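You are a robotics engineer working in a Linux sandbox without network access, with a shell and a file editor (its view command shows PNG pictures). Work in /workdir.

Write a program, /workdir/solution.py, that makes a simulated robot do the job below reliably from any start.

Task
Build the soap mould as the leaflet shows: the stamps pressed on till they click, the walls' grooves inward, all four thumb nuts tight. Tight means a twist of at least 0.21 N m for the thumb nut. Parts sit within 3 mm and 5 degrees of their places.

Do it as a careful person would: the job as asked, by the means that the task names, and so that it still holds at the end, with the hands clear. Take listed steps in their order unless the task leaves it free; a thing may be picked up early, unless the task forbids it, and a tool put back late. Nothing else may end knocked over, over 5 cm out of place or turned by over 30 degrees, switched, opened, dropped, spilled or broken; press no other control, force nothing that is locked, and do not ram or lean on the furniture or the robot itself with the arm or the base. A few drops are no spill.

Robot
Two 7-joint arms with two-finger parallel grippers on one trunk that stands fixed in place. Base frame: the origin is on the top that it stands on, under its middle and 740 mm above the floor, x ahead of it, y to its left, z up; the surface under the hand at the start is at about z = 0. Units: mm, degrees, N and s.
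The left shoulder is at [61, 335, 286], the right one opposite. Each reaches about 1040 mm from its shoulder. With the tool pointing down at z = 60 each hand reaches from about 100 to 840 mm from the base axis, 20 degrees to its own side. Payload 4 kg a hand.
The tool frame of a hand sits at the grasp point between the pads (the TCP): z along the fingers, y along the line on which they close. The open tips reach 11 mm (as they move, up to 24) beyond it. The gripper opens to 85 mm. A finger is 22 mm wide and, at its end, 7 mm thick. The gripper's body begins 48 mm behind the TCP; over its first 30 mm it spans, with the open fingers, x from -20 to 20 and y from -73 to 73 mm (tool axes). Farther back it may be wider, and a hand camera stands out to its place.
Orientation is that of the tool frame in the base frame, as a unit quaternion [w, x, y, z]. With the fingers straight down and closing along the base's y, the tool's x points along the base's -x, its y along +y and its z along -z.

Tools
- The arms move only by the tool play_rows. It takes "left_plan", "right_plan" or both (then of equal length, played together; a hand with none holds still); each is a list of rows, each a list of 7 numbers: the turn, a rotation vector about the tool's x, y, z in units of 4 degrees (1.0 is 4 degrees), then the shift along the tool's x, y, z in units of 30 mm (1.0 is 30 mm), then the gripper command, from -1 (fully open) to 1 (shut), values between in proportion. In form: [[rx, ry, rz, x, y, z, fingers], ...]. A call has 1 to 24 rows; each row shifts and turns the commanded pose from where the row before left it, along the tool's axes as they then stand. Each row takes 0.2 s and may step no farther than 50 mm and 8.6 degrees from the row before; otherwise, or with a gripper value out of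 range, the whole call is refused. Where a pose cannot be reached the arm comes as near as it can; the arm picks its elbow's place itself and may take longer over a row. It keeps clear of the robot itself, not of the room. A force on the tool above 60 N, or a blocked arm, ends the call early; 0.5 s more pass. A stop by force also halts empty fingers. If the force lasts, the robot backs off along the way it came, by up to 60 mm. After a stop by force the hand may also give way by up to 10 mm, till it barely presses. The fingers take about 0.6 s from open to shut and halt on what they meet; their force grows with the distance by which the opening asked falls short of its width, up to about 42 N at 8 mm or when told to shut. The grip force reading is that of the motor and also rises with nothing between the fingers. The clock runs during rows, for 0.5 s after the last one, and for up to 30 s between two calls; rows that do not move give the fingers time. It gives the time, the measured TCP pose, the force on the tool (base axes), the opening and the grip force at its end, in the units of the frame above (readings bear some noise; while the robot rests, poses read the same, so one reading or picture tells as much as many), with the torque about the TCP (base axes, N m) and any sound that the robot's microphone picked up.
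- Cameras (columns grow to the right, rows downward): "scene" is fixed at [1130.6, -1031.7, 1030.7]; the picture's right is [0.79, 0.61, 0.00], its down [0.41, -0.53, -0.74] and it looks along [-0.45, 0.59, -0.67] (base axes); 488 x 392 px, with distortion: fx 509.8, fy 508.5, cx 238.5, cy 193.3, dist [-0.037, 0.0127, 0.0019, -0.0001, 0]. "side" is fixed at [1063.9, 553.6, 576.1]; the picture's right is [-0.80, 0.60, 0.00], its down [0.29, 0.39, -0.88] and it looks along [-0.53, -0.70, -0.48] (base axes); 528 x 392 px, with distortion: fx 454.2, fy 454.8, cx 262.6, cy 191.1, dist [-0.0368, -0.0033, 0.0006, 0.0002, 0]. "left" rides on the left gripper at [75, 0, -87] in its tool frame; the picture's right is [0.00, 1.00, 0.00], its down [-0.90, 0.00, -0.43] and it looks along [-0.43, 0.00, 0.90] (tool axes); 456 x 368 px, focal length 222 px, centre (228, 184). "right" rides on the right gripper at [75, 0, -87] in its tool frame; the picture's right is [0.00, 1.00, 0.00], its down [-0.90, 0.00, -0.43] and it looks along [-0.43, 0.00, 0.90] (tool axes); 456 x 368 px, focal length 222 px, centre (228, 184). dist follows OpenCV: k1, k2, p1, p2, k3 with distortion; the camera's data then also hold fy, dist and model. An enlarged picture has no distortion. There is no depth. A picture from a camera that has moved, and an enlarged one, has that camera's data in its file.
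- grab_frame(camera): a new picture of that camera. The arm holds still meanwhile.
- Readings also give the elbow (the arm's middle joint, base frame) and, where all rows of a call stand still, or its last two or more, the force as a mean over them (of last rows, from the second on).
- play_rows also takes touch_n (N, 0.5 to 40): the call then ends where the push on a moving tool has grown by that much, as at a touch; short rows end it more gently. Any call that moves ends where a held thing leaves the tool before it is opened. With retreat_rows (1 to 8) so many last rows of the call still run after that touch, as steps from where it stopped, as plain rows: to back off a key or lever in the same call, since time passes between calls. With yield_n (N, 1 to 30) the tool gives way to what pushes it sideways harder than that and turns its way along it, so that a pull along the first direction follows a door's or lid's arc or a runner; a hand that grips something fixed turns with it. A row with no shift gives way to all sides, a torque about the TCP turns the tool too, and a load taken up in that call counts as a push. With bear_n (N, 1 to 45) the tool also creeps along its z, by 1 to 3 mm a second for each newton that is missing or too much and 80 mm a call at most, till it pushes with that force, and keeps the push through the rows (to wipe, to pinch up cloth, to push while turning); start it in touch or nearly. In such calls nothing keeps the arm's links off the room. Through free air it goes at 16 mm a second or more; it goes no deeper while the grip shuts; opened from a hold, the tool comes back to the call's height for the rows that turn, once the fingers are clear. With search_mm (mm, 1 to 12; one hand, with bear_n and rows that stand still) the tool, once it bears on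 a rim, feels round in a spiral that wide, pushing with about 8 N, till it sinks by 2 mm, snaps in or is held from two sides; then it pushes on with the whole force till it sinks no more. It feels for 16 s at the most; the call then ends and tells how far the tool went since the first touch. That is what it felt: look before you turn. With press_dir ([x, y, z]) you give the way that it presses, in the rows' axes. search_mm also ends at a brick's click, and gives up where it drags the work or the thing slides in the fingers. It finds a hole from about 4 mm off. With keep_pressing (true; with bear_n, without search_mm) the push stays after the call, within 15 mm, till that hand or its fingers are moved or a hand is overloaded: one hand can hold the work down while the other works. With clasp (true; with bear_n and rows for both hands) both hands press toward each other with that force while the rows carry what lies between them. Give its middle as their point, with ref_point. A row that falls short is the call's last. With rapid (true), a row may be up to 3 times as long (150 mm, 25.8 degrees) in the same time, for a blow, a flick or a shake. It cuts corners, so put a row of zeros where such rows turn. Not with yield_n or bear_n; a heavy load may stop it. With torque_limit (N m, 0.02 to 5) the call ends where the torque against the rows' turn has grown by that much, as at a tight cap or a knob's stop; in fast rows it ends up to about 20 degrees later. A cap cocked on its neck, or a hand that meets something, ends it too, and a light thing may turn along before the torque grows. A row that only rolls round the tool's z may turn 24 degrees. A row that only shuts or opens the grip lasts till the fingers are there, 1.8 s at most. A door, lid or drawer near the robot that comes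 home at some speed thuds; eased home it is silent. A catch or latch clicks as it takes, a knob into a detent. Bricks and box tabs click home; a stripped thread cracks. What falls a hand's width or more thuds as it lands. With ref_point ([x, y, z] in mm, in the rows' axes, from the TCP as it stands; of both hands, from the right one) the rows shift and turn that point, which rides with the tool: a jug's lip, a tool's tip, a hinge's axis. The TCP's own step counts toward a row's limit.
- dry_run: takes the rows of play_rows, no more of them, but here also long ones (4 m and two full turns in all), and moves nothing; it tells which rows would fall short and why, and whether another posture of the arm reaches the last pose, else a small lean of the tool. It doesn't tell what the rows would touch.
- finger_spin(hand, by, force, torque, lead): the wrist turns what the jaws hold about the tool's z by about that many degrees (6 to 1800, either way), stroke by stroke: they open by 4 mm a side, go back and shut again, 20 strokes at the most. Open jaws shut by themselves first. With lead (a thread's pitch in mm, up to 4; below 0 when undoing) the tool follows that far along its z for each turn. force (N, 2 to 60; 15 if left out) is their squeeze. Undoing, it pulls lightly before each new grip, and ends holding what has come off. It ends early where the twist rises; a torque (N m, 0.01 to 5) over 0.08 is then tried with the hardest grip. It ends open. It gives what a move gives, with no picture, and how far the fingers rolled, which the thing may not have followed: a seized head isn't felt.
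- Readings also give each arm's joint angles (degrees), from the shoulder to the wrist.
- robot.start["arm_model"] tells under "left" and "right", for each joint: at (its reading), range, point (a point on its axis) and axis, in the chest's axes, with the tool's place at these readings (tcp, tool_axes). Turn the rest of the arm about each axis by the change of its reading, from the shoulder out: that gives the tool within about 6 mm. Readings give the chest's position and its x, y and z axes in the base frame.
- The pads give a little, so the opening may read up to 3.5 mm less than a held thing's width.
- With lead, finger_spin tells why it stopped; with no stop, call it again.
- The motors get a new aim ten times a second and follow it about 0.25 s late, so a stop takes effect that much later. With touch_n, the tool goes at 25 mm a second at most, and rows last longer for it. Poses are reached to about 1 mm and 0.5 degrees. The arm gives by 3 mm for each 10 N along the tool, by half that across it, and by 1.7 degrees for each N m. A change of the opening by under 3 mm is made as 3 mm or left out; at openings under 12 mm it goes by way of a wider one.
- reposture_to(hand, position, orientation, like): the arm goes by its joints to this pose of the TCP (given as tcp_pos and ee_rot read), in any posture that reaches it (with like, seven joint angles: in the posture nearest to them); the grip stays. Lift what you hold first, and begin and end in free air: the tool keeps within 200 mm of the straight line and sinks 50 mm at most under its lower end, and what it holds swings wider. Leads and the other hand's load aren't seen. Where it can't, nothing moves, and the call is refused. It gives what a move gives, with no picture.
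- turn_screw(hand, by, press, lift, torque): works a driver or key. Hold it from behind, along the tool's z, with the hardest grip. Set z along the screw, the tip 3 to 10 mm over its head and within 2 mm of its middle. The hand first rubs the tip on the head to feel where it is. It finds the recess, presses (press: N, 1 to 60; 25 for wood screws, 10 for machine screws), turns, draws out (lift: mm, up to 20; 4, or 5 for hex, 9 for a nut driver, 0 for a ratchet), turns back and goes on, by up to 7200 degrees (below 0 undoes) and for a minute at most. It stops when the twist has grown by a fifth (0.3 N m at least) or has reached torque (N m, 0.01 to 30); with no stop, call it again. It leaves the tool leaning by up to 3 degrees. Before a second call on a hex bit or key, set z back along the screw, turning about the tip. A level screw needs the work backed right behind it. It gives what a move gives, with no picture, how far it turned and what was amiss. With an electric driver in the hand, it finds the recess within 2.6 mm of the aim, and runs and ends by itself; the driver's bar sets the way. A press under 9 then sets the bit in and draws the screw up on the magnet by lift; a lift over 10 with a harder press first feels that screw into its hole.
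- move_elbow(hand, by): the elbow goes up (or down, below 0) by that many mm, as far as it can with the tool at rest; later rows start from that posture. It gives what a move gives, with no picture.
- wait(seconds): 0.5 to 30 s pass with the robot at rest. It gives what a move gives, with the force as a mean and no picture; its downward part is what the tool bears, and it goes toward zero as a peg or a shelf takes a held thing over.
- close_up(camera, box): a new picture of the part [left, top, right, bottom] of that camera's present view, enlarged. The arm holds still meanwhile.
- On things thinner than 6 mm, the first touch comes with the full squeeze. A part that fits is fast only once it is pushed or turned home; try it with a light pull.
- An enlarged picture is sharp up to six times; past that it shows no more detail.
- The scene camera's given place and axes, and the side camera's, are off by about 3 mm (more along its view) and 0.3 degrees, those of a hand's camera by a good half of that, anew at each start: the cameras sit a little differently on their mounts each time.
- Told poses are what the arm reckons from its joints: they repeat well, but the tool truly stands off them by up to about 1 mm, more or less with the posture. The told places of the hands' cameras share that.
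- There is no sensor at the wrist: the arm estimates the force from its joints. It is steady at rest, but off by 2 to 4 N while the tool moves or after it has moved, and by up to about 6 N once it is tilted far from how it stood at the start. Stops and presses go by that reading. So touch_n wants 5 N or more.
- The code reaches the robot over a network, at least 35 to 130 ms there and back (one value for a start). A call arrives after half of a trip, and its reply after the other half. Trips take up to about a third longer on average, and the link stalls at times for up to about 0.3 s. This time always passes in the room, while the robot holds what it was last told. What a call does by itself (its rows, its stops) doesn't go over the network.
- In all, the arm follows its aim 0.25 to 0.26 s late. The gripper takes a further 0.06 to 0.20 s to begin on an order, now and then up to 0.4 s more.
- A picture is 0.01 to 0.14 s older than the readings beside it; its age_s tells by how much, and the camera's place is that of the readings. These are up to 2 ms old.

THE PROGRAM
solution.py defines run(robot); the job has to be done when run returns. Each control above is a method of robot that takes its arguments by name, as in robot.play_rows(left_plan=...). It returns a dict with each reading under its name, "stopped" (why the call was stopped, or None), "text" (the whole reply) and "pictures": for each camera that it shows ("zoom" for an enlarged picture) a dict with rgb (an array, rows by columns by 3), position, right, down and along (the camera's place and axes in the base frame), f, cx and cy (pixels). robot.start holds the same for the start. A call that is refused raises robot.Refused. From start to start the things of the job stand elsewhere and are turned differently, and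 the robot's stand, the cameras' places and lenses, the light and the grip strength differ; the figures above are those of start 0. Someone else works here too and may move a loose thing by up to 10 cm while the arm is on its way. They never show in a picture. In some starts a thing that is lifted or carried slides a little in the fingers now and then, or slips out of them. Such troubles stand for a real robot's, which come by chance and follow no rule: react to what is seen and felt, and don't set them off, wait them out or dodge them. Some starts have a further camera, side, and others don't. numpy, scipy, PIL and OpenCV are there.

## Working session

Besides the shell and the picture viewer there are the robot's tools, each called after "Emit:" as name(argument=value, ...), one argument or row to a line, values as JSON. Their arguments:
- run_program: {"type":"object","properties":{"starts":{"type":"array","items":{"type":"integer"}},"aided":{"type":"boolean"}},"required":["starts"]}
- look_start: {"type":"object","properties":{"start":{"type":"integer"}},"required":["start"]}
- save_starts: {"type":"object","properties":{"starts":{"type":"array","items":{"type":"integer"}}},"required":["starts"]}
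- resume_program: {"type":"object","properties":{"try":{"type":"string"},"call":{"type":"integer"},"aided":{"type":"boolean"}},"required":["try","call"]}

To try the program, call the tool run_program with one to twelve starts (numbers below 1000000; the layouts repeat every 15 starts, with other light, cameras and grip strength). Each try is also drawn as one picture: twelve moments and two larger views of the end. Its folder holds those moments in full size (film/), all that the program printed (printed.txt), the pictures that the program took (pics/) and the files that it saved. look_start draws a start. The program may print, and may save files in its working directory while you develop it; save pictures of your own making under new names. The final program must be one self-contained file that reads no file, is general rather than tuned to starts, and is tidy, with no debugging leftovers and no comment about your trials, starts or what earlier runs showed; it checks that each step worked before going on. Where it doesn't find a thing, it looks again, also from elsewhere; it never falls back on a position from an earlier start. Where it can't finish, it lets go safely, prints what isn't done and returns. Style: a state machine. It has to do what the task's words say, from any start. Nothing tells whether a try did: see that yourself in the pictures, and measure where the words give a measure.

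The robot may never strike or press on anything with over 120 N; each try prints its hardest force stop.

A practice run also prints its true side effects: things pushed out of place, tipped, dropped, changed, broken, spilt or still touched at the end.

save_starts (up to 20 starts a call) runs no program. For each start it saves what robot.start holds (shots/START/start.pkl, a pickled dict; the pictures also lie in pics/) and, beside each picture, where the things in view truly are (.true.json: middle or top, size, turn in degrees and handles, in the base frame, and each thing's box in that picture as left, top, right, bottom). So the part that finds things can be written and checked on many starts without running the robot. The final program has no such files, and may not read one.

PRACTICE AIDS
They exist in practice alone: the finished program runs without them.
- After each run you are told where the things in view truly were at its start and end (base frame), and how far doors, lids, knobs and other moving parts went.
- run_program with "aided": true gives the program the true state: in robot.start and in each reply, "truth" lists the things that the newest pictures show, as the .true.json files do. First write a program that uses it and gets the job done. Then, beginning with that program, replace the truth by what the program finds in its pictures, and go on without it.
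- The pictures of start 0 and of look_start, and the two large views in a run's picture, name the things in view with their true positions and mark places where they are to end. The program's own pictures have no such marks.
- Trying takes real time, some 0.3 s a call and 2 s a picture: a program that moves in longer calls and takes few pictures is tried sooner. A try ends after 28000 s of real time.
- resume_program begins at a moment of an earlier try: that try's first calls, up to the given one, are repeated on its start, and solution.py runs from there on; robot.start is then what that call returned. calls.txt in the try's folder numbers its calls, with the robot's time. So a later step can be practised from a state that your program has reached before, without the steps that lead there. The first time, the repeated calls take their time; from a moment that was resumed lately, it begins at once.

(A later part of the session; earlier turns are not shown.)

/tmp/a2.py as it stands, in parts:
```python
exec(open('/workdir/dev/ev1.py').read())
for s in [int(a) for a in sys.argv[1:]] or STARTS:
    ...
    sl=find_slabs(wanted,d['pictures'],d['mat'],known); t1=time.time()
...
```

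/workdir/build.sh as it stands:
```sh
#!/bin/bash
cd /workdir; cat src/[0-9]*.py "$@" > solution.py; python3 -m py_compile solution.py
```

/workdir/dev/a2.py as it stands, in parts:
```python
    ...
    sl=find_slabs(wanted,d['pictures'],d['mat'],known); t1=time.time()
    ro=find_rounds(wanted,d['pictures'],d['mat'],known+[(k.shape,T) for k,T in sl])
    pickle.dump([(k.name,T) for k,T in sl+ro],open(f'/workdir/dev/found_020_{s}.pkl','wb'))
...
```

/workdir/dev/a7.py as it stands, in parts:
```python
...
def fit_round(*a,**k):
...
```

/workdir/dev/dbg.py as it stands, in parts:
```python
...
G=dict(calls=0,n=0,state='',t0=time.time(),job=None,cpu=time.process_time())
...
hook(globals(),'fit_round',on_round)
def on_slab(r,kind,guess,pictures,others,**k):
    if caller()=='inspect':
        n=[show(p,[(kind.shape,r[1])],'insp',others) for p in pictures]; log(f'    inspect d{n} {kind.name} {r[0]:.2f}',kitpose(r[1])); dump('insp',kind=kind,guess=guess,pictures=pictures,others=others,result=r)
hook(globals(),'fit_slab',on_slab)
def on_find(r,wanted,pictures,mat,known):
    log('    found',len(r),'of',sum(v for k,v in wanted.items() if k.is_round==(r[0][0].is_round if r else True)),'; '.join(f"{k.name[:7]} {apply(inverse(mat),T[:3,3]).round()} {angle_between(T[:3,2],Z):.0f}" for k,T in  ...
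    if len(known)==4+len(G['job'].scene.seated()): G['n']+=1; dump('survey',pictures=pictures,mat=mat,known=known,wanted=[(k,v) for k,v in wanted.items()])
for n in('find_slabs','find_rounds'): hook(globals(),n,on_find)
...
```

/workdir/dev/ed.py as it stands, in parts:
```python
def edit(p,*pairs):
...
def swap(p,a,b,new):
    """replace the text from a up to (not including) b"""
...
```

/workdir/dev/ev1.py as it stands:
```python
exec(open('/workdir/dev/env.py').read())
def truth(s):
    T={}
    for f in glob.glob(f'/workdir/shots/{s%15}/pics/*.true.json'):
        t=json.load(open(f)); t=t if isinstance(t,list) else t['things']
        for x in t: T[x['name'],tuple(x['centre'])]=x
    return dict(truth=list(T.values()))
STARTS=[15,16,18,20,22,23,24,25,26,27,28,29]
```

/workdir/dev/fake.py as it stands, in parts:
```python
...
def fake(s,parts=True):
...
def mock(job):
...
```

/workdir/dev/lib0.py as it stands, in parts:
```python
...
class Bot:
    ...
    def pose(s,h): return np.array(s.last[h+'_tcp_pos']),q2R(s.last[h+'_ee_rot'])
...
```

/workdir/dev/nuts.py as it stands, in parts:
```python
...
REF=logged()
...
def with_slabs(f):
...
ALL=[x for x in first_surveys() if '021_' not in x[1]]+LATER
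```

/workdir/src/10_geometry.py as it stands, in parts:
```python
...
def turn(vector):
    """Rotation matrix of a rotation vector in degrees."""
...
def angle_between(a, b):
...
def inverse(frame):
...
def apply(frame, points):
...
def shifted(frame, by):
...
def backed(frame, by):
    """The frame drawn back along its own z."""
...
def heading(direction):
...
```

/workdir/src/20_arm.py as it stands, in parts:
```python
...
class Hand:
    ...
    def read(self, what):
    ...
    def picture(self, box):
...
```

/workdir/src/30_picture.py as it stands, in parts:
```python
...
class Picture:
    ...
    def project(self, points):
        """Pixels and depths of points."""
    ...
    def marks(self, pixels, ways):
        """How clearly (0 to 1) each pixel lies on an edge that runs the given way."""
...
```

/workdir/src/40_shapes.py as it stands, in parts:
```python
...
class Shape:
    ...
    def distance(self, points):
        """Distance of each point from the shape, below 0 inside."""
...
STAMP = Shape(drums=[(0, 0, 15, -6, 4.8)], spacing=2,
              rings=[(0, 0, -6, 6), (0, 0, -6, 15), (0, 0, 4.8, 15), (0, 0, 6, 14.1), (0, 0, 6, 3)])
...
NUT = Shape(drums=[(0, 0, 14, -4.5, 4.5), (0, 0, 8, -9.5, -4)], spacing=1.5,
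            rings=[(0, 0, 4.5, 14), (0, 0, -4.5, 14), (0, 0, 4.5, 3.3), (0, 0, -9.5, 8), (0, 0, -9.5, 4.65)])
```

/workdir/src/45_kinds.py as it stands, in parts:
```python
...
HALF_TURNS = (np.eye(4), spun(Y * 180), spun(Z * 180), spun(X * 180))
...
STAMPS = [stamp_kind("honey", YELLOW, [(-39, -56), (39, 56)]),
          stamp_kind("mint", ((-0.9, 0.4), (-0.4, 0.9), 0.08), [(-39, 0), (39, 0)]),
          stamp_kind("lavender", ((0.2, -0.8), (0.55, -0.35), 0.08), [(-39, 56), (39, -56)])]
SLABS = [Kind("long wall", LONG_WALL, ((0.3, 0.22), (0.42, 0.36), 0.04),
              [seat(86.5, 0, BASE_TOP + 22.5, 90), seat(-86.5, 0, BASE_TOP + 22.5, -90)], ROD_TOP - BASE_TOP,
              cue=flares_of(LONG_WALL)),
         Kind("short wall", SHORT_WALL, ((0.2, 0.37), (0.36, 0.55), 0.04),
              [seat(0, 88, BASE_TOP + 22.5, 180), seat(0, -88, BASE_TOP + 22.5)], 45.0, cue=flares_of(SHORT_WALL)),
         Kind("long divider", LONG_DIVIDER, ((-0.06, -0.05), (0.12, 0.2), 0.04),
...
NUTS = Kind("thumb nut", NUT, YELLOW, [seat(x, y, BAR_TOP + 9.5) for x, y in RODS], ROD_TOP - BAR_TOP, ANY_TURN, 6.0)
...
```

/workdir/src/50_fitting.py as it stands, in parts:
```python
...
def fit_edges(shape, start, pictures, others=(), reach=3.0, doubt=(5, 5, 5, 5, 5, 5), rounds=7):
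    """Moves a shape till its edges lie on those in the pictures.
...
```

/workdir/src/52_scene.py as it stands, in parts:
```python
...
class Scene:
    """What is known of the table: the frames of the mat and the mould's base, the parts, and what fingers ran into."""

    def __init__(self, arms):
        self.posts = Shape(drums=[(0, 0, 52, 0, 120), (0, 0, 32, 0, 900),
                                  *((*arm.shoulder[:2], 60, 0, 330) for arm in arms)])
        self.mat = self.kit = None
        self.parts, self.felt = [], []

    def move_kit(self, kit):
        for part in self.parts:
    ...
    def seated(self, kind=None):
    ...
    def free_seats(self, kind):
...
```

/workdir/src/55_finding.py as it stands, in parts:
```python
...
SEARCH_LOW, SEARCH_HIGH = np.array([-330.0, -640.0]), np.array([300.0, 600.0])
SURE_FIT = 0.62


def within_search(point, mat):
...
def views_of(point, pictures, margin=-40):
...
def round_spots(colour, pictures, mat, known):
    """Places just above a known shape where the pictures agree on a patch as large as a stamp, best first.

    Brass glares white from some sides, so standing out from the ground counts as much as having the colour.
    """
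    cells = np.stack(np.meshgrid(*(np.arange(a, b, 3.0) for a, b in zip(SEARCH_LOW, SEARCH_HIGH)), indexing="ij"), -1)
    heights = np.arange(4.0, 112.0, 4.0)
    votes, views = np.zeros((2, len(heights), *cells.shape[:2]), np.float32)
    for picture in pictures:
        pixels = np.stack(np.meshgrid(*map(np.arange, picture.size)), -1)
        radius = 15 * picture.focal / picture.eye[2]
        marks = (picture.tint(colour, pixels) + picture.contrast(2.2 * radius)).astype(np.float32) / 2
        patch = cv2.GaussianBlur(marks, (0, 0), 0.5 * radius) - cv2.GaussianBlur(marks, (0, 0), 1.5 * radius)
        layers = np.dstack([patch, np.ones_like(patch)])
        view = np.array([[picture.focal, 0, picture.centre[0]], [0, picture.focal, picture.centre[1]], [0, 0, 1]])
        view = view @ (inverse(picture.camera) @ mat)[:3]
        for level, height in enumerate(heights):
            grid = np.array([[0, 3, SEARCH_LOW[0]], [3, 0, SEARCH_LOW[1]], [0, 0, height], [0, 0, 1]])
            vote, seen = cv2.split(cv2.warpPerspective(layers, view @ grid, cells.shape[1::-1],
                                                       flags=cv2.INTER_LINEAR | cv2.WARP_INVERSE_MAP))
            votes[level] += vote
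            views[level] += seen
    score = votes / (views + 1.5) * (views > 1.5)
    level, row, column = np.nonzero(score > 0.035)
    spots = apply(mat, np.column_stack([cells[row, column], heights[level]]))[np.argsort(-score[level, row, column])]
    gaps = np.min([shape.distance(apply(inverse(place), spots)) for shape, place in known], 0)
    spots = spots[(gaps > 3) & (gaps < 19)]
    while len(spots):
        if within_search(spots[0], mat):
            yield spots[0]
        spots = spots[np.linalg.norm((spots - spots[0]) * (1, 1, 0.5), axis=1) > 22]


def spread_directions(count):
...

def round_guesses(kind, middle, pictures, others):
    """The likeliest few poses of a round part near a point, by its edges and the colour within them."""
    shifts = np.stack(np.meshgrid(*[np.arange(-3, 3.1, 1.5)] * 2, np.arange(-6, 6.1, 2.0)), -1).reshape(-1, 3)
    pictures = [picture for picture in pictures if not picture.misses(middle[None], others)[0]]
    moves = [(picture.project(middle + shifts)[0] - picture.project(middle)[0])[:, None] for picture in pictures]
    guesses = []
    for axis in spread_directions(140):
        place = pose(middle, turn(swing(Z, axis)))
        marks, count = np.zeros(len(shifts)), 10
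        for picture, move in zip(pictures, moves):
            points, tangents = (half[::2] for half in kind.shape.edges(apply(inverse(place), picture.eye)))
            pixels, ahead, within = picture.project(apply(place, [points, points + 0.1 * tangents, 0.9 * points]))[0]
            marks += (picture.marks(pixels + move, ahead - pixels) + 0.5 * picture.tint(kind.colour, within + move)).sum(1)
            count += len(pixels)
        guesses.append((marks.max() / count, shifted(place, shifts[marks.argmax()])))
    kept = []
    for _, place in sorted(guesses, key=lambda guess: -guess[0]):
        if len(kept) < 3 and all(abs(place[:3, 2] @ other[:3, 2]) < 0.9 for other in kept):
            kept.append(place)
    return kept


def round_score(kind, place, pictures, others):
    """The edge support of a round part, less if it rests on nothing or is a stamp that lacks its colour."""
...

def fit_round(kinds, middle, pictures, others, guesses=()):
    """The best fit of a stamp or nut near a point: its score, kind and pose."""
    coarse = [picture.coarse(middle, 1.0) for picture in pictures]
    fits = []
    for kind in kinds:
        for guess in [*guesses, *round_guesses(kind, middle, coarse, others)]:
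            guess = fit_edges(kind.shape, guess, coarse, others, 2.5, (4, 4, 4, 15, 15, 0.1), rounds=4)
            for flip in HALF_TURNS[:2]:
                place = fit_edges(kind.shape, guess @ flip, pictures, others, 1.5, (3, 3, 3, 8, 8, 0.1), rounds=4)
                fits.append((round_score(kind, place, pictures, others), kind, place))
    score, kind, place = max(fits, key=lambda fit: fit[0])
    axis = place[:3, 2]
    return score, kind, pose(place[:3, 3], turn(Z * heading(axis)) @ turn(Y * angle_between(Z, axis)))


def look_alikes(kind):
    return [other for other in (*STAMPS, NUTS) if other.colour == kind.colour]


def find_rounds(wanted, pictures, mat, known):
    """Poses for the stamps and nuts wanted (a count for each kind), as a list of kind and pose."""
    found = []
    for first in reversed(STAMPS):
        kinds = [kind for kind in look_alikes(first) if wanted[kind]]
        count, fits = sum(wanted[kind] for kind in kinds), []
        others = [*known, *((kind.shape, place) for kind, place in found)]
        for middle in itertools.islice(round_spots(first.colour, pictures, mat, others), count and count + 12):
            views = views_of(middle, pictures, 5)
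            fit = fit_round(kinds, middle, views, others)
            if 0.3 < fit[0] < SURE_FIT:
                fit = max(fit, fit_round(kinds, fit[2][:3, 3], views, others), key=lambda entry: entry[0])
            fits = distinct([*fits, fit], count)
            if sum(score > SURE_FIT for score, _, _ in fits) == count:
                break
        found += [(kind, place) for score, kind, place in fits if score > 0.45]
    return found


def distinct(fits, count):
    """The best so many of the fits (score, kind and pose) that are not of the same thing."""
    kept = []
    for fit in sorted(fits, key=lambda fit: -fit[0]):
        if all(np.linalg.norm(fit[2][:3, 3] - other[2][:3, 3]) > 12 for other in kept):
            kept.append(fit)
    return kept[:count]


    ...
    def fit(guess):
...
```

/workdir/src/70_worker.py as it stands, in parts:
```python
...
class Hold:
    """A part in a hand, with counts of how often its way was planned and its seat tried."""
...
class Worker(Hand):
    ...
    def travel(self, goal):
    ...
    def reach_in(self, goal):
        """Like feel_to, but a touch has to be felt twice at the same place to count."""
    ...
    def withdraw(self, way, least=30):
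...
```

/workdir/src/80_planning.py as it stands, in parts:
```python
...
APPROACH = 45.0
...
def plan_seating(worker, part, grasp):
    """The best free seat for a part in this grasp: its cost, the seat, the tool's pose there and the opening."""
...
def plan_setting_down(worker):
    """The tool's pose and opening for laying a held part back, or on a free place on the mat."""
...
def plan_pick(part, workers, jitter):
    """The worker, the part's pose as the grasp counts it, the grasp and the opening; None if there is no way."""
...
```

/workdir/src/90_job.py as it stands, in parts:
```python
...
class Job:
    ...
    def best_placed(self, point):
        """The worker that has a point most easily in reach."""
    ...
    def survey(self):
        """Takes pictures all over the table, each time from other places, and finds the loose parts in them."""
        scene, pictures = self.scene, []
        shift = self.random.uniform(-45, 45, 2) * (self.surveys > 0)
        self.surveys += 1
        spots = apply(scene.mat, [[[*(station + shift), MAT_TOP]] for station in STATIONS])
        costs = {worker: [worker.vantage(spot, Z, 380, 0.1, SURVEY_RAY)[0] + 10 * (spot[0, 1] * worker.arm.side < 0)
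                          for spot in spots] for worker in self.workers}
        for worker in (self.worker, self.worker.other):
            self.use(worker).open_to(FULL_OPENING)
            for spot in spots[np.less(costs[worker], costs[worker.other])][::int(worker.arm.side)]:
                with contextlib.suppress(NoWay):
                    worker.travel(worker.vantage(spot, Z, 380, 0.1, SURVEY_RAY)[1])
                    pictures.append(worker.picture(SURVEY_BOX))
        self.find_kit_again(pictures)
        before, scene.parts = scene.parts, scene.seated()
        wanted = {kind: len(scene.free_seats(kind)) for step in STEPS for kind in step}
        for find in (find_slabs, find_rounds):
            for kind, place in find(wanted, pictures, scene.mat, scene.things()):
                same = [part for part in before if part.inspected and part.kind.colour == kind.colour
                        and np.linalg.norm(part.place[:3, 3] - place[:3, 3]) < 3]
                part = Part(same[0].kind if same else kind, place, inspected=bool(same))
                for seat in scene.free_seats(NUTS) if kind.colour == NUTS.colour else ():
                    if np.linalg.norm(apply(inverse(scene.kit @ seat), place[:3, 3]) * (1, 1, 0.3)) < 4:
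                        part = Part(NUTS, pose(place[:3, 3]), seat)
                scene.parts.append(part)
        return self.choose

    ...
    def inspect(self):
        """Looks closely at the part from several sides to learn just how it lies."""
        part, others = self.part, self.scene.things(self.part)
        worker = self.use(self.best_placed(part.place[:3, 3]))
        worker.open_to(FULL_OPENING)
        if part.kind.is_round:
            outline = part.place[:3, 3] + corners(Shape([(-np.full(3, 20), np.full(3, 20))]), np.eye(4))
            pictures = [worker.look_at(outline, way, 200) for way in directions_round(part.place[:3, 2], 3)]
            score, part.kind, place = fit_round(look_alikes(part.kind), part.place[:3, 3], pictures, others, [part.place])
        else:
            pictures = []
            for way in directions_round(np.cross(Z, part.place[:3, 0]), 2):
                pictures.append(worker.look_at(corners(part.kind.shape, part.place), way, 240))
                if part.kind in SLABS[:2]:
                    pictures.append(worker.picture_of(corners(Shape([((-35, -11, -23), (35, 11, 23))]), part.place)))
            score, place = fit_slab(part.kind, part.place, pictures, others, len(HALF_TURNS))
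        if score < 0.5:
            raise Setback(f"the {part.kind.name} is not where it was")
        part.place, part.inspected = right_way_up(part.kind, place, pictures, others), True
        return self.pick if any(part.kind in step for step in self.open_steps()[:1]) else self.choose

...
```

```bash
cd /workdir && cat > /tmp/t3.py <<'E'
exec(open('/workdir/dev/nuts.py').read())
rows=[]
for f,spot,k in (('020_start15/p001',(224,74,15),1),('020_start26/p001',(232,206,16),0),('022_start41/p173',(232,206,16),0),('023_start54/p001',(255,17,6),0),('022_start40/p172',(229,205,14),0)):
    d=with_slabs(f'/workdir/runs/{f}_survey.pkl'); known=d['known']; mat=d['mat']
    P=list(itertools.islice(round_spots(STAMPS[k].colour,d['pictures'],mat,known),40)); L=apply(inverse(mat),P)
    i=np.linalg.norm(L-spot,axis=1).argmin(); print(f,spot,'nearest',i,L[i]); tiles=[]
    for m in (P[i],apply(mat,spot)):
        v=views_of(m,d['pictures'],5); r=fit_round(look_alikes(STAMPS[k]),m,v,known); print('   ',len(v),round(r[0],2),r[1].name,apply(inverse(mat),r[2][:3,3]),angle_between(r[2][:3,2],Z))
    for pic in views_of(m,d['pictures'],5)[:6]:
        uv,z=pic.project(m); q=40*pic.focal/z
        tiles.append(cv2.warpAffine(pic.rgb,np.array([[80/q,0,80-uv[0]*80/q],[0,80/q,80-uv[1]*80/q]]),(160,160)))
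    rows.append(np.hstack(tiles+[np.zeros((160,160,3),np.uint8)]*(6-len(tiles))))
cv2.imwrite('/workdir/v/a.png',np.vstack(rows)[...,::-1])
E
timeout 500 python3 -u /tmp/t3.py
```

```text
020_start15/p001 (224, 74, 15) nearest 1 [222.  74.   4.]
    4 0.34 mint stamp [223.12  74.08  11.15] 57.05157858146176
    4 0.35 mint stamp [223.19  74.12  11.22] 56.773852028197275
020_start26/p001 (232, 206, 16) nearest 4 [228. 206.  16.]
    4 0.41 thumb nut [230.94 203.42  18.7 ] 89.44301561454711
    4 0.41 thumb nut [230.98 203.5   18.59] 89.38128828174676
022_start41/p173 (232, 206, 16) nearest 3 [228. 200.  16.]
    4 0.33 thumb nut [226.12 199.98  13.28] 53.51073525518162
    4 0.49 thumb nut [233.01 206.52  12.96] 86.95194576161066
023_start54/p001 (255, 17, 6) nearest 5 [255.  26.   4.]
    1 0.25 honey stamp [256.48  21.17   6.94] 141.46937034752602
    1 0.8 honey stamp [255.25  16.56   6.27] 175.55399114048123
022_start40/p172 (229, 205, 14) nearest 5 [228. 206.  16.]
    4 0.44 thumb nut [229.77 204.95  13.82] 84.2378178106879
    4 0.63 thumb nut [229.31 204.88  12.69] 51.82310936446161
```

View /workdir/v/a.png

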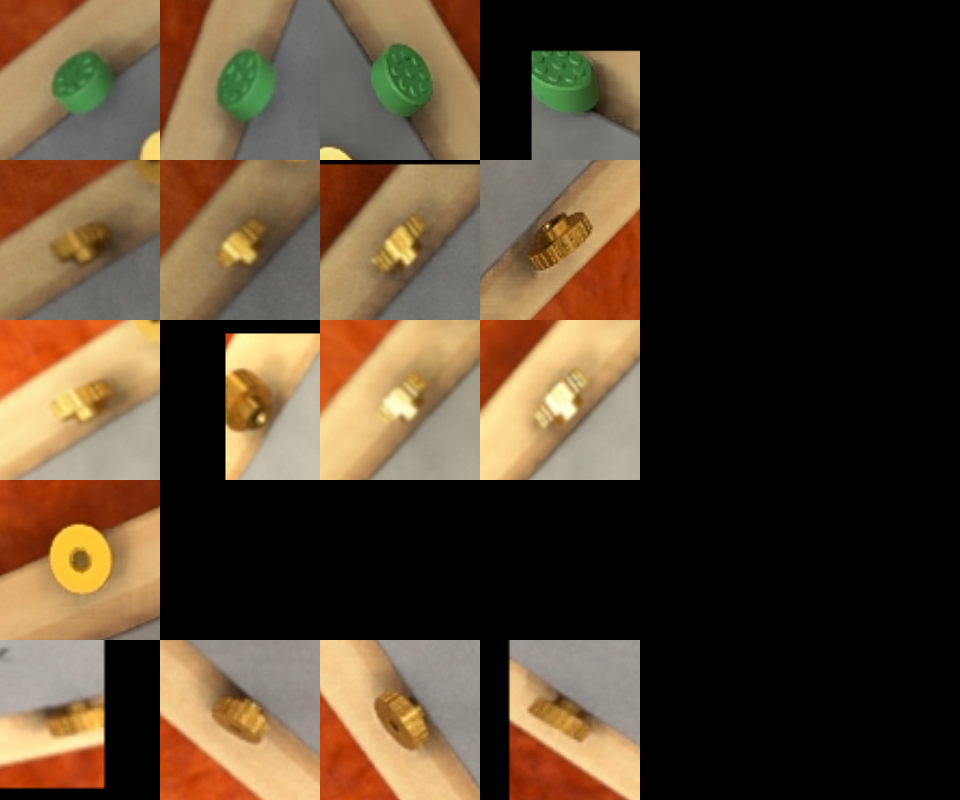

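```bash
cd /workdir && python3 - <<'E'
from dev.ed import *
edit('src/55_finding.py',("""    spots = apply(mat, np.column_stack([cells[row, column], heights[level]]))[np.argsort(-score[level, row, column])]
    gaps = np.min([shape.distance(apply(inverse(place), spots)) for shape, place in known], 0)
    spots = spots[(gaps > 3) & (gaps < 19)]
    while len(spots):
        if within_search(spots[0], mat):
            yield spots[0]
        spots = spots[np.linalg.norm((spots - spots[0]) * (1, 1, 0.5), axis=1) > 22]
""","""    spots = apply(mat, np.column_stack([cells[row, column], heights[level]]))
    gaps = np.min([shape.distance(apply(inverse(place), spots)) for shape, place in known], 0)
    strengths = score[level, row, column] * (gaps > 3) * (gaps < 19)
    while strengths.any():
        spot = spots[strengths.argmax()]
        if within_search(spot, mat):
            yield strengths.max(), spot
        strengths *= np.linalg.norm((spots - spot) * (1, 1, 0.5), axis=1) > 22
"""),
("Places just above a known shape where the pictures agree on a patch as large as a stamp, best first.","Where the pictures agree on a stamp-sized patch just above a known shape: strength and place, best first."),
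("def round_guesses(kind, middle, pictures, others):","def round_guesses(kind, middle, reach, pictures, others):"),
("np.arange(-3, 3.1, 1.5)] * 2, np.arange(-6, 6.1, 2.0))","np.arange(-reach, reach + 1, 1.5)] * 2, np.arange(-3 - reach, reach + 4, 2.0))"))
swap('src/55_finding.py','def fit_round','def look_alikes','''def fit_round(kinds, middle, pictures, others, guesses=()):
    """The best fit of a stamp or nut near a point: its score, kind and pose."""
    coarse, fits = [picture.coarse(middle, 1.0) for picture in pictures], []
    for reach in (3, 7.5):
        for kind in kinds:
            for guess in [*guesses, *round_guesses(kind, middle, reach, coarse, others)]:
                guess = fit_edges(kind.shape, guess, coarse, others, 2.5, (4, 4, 4, 15, 15, 0.1), rounds=4)
                for flip in HALF_TURNS[:2]:
                    place = fit_edges(kind.shape, guess @ flip, pictures, others, 1.5, (3, 3, 3, 8, 8, 0.1), rounds=4)
                    fits.append((round_score(kind, place, pictures, others), kind, place))
        score, kind, place = max(fits, key=lambda fit: fit[0])
        if score > 0.68:
            break
    axis = place[:3, 2]
    return score, kind, pose(place[:3, 3], turn(Z * heading(axis)) @ turn(Y * angle_between(Z, axis)))


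''')
swap('src/55_finding.py','def find_rounds','def distinct','''def find_rounds(wanted, pictures, mat, known, empty):
    """Poses for the stamps and nuts wanted (a count for each kind), as a list of kind and pose.

    Fits count less near the points that a close look has found empty.
    """
    found = []
    for first in reversed(STAMPS):
        kinds = [kind for kind in look_alikes(first) if wanted[kind]]
        count, fits = sum(wanted[kind] for kind in kinds), []
        others = [*known, *((kind.shape, place) for kind, place in found)]
        for strength, middle in itertools.islice(round_spots(first.colour, pictures, mat, others), count and count + 8):
            score, kind, place = fit_round(kinds, middle, views_of(middle, pictures, 5), others)
            if score > 0.22:
                doubts = sum(np.linalg.norm(place[:3, 3] - point) < 15 for point in empty)
                fits = distinct([*fits, (score + 2 * strength - 0.12 * doubts, kind, place)], count)
            if sum(fit[0] > 0.85 for fit in fits) == count:
                break
        found += [(kind, place) for score, kind, place in fits if score > 0.55]
    return found


''')
edit('src/55_finding.py',("SURE_FIT = 0.62\n",""))
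E
cat > dev/a7.py <<'E'
"""a7.py HALF [starts]: find_rounds on all saved surveys"""
exec(open('/workdir/dev/nuts.py').read())
_fr=fit_round; _rs=round_spots; SC=[]; ST=[]
def fit_round(*a,**k):
    r=_fr(*a,**k); SC.append((r,ST[-1])); return r
def round_spots(*a):
    for s,p in _rs(*a): ST.append(s); yield s,p
if os.environ.get("HARD"): ALL=[x for x in ALL if x[0] in (15,26,31,41,49,50,51,54,40,38)]
ALL+=[(51,f'/workdir/runs/023_start51/p{n}_survey.pkl') for n in (204,206)]
only=[int(a) for a in sys.argv[2:]]
for s,f in [x for x in ALL if not only or x[0] in only][int(sys.argv[1])::2]:
    d=with_slabs(f); mat=d['mat']; t0=time.time(); SC.clear()
    R=find_rounds(d['wanted'],d['pictures'],mat,d['known'],[]); L=[apply(inverse(mat),T[:3,3]) for _,T in R]
    refs=[(n,p) for n,p,_ in REF[s%15] if n[0]=='t' or d['wanted'][STAMPS[0]]]
    bad=[(k.name[:5],p.round().tolist()) for (k,T),p in zip(R,L) if not any(np.linalg.norm(p-q)<7 and (n[0]==k.name[0] or {n[0],k.name[0]}=={'t','h'}) for n,q in refs)]
    miss=[(n[0],q.round().tolist()) for n,q in refs if not any(np.linalg.norm(p-q)<7 for p in L)] if len(refs)==sum(v for k,v in d['wanted'].items() if k.is_round) else len(R)
    isf=lambda r:min(np.linalg.norm(apply(inverse(mat),r[2][:3,3])-q) for _,q in refs)>14
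    fa=max([(r[0]+2*st,r[0]) for r,st in SC if isf(r) and r[0]>0.22],default=(0,0)); tr=min([(r[0]+2*st,r[0]) for r,st in SC if not isf(r) and any(r[2] is T for _,T in R)],default=(0,0))
    print(f[14:-11].replace('_start',' '),bad or '',miss or '','true %.2f %.2f false %.2f %.2f'%(*tr,*fa),round(time.time()-t0))
E
(HARD=1 timeout 570 python3 -u dev/a7.py 0 > /tmp/o1 2>&1 & HARD=1 timeout 570 python3 -u dev/a7.py 1 > /tmp/o2 2>&1; wait) ; sort /tmp/o1 /tmp/o2
```

```text
020 15/p001   true 1.06 0.53 false 0.00 0.00 101
020 26/p001 [('thumb', [226.0, 202.0, 21.0])] [('t', [232.0, 206.0, 16.0])] true 1.04 0.42 false 0.00 0.00 42
022 31/p001   true 1.28 0.71 false 0.00 0.00 20
022 31/p152 [('thumb', [-37.0, -55.0, 48.0])] [('t', [175.0, 373.0, 24.0])] true 1.30 0.76 false 1.10 0.50 15
022 31/p170   true 1.31 0.79 false 0.00 0.00 19
022 31/p189   true 1.23 0.75 false 0.00 0.00 18
022 38/p001   true 1.25 0.80 false 0.00 0.00 44
022 38/p149   true 0.87 0.51 false 0.00 0.00 27
022 38/p182   true 1.03 0.71 false 0.56 0.23 24
022 40/p001   true 1.21 0.81 false 0.00 0.00 50
022 40/p172   true 1.06 0.48 false 0.00 0.00 24
022 40/p202   true 1.18 0.80 false 0.00 0.00 17
022 41/p001   true 0.93 0.48 false 0.00 0.00 61
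022 41/p132   true 1.23 0.63 false 0.00 0.00 23
022 41/p173   true 0.90 0.49 false 0.00 0.00 20
022 41/p214   true 1.22 0.63 false 0.00 0.00 24
023 49/p001   true 1.02 0.62 false 0.00 0.00 44
023 50/p001   true 1.02 0.69 false 0.00 0.00 52
023 51/p001   true 1.09 0.78 false 0.66 0.33 64
023 51/p139   true 1.02 0.57 false 0.00 0.00 23
023 51/p143   true 0.95 0.56 false 0.00 0.00 21
023 51/p204  1 true 1.03 0.59 false 0.00 0.00 19
023 51/p206  1 true 1.06 0.57 false 0.00 0.00 19
023 54/p001   true 1.25 0.81 false 0.00 0.00 36
```

```bash
cd /workdir && python3 - <<'E'
from dev.ed import *
edit('src/55_finding.py',("""        patch = cv2.GaussianBlur(marks,""","""        for shape, place in known:
            if shape in (STAMP, NUT):
                middle, depth = picture.project(place[:3, 3])
                marks[np.linalg.norm(pixels - middle, axis=2) < 15 * picture.focal / max(depth, 100)] = 0
        patch = cv2.GaussianBlur(marks,"""),("if sum(fit[0] > 0.85 for fit in fits) == count:","if sum(fit[0] > 1 for fit in fits) == count:"),("if score > 0.55]","if score > 0.6]"))
edit('src/52_scene.py',("self.parts, self.felt = [], []","self.parts, self.felt, self.empty = [], [], []"),
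('''    """What is known of the table: the frames of the mat and the mould's base, the parts, and what fingers ran into."""
''','''    """What is known of the table.

    mat and kit are the frames of the mat and of the mould's base. felt lists what fingers ran into,
    and empty the points where a close look did not find the part that was expected.
    """
'''))
edit('src/90_job.py',("for find in (find_slabs, find_rounds):","for find in (find_slabs, functools.partial(find_rounds, empty=scene.empty)):"),
("""        if score < 0.5:
""","""        if score < 0.5:
            self.scene.empty.append(part.place[:3, 3])
"""))
edit('dev/dbg.py',("def on_find(r,wanted,pictures,mat,known):","def on_find(r,wanted,pictures,mat,known,empty=None):"),("def on_slab(r,kind,guess,pictures,others,**k):","def on_slab(r,kind,guess,pictures,others,*a):"),("if len(known)==4+len(G['job'].scene.seated()):","if empty is None:"))
E
sed -i "s/d\['mat'\],known+\[(k.shape,T) for k,T in sl\])/d['mat'],known+[(k.shape,T) for k,T in sl],[])/" dev/a2.py
(timeout 570 python3 -u dev/a2.py 15 16 18 20 22 23 24 > /tmp/o1 2>&1 & (timeout 400 python3 -u dev/a2.py 25 26 27 28 29;  HARD=1 timeout 170 python3 -u dev/a7.py 1 31 40) > /tmp/o2 2>&1; wait); cat /tmp/o1 /tmp/o2
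```

```text
15 9 10 bad [] missed [] 19 100
16 9 10 bad [] missed [] 21 63
18 9 10 bad [] missed [] 20 84
20 9 10 bad [] missed [] 18 54
22 9 10 bad [] missed [] 20 35
23 9 10 bad [] missed [] 21 34
24 9 10 bad [] missed [] 19 28
25 9 10 bad [] missed [] 19 35
26 9 10 bad [] missed [] 18 40
27 9 10 bad [] missed [] 18 43
28 9 10 bad [] missed [] 21 28
29 9 10 bad [] missed [] 21 90
022 40/p001   true 1.21 0.81 false 0.00 0.00 39
022 31/p170   true 1.31 0.79 false 0.00 0.00 7
022 40/p172   true 1.06 0.48 false 0.00 0.00 12
```

```bash
cd /workdir; echo '{"max_setbacks":10,"dump":1}' > dev/cfg.json && ./build.sh dev/dbg.py && timeout 200 python3 -u /tmp/t10.py | head -3; cat > /tmp/t13.py <<'E'
exec(open('/workdir/dev/fake.py').read())
job=fake(23); mock(job); sc=job.scene
bar=max((p for p in sc.parts if p.kind is SLABS[4]),key=lambda p:p.place[1,3])
for p in sc.parts:
    if p is not bar and p.kind is not NUTS: p.seat=sc.free_seats(p.kind)[-1] if sc.free_seats(p.kind) else None; p.place=sc.kit@p.seat if p.seat is not None else p.place
w,place,g,op=plan_pick(bar,job.workers,lambda n:np.zeros(n)); goal=backed(place@g.tool,APPROACH)
job.link.readings[w.name+'_opening']=op; w.travel(goal); w.reach_in(place@g.tool); job.link.readings[w.name+'_opening']=36; w.hold=Hold(bar,g); w.withdraw(Z); print(w.tool[:3,3])
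_, seat, tool, opening = plan_seating(w, bar, g); print(tool)
w.travel(backed(shifted(tool, (sc.kit[:3, 3] - tool[:3, 3]) * (0.4, 0.4, 0) + Z * 60), 110)); w.travel(shifted(tool,Z*46)); print('ok',plan_setting_down(w))
print(job.best_placed(np.array([772,-358,20.])).name)
E
timeout 200 python3 -u /tmp/t13.py
```

```text
right [ 59.12 199.51  93.56] [-0.71 -0.71  0.  ] 52.0 [array([ 59.8, 329.9, 285.7]), array([  59.8, -330.1,  285.7])]
-45 7.6 -31.0 arm [50, 24, 50] hand [26, 11, 26] [ 75.  49. -27.  87.  26.  50. 114.] [144. -23. 561.] 40
0 15.3 14.0 arm [50, 40, 50] hand [26, 11, 26] [ 74.  45. -28.  86.  24.  56. 116.] [142. -43. 582.] 46
[ 59.14 199.19  78.56]
[[  0.71   0.7   -0.   346.01]
 [  0.7   -0.71  -0.   123.14]
 [ -0.     0.    -1.   101.14]
 [  0.     0.     0.     1.  ]]
ok (array([[ -0.71,  -0.71,   0.  ,  59.14],
       [ -0.71,   0.71,  -0.01, 199.19],
       [  0.  ,  -0.01,  -1.  ,  48.56],
       [  0.  ,   0.  ,   0.  ,   1.  ]]), np.float64(50.0))
rightTraceback (most recent call last):
  File "/tmp/t10.py", line 11, in <module>
    print(dz,round(w.room([T]),1),round(w.room([T],True),1),'arm',[round(w.arm_gap([T],[o])) for o in w.obstacles()[-3:]],'hand',[round(gripper_gap([T],op,[o])) for o in w.obstacles()[-3:]],j.round(),e.round(),round(sl))
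    ~~~~~^^^^^^^^^^^^^^^^^^^^^^^^^^^^^^^^^^^^^^^^^^^^^^^^^^^^^^^^^^^^^^^^^^^^^^^^^^^^^^^^^^^^^^^^^^^^^^^^^^^^^^^^^^^^^^^^^^^^^^^^^^^^^^^^^^^^^^^^^^^^^^^^^^^^^^^^^^^^^^^^^^^^^^^^^^^^^^^^^^^^^^^^^^^^^^^^^^^^^^^^^^^^^^^^^^^
BrokenPipeError: [Errno 32] Broken pipe
```

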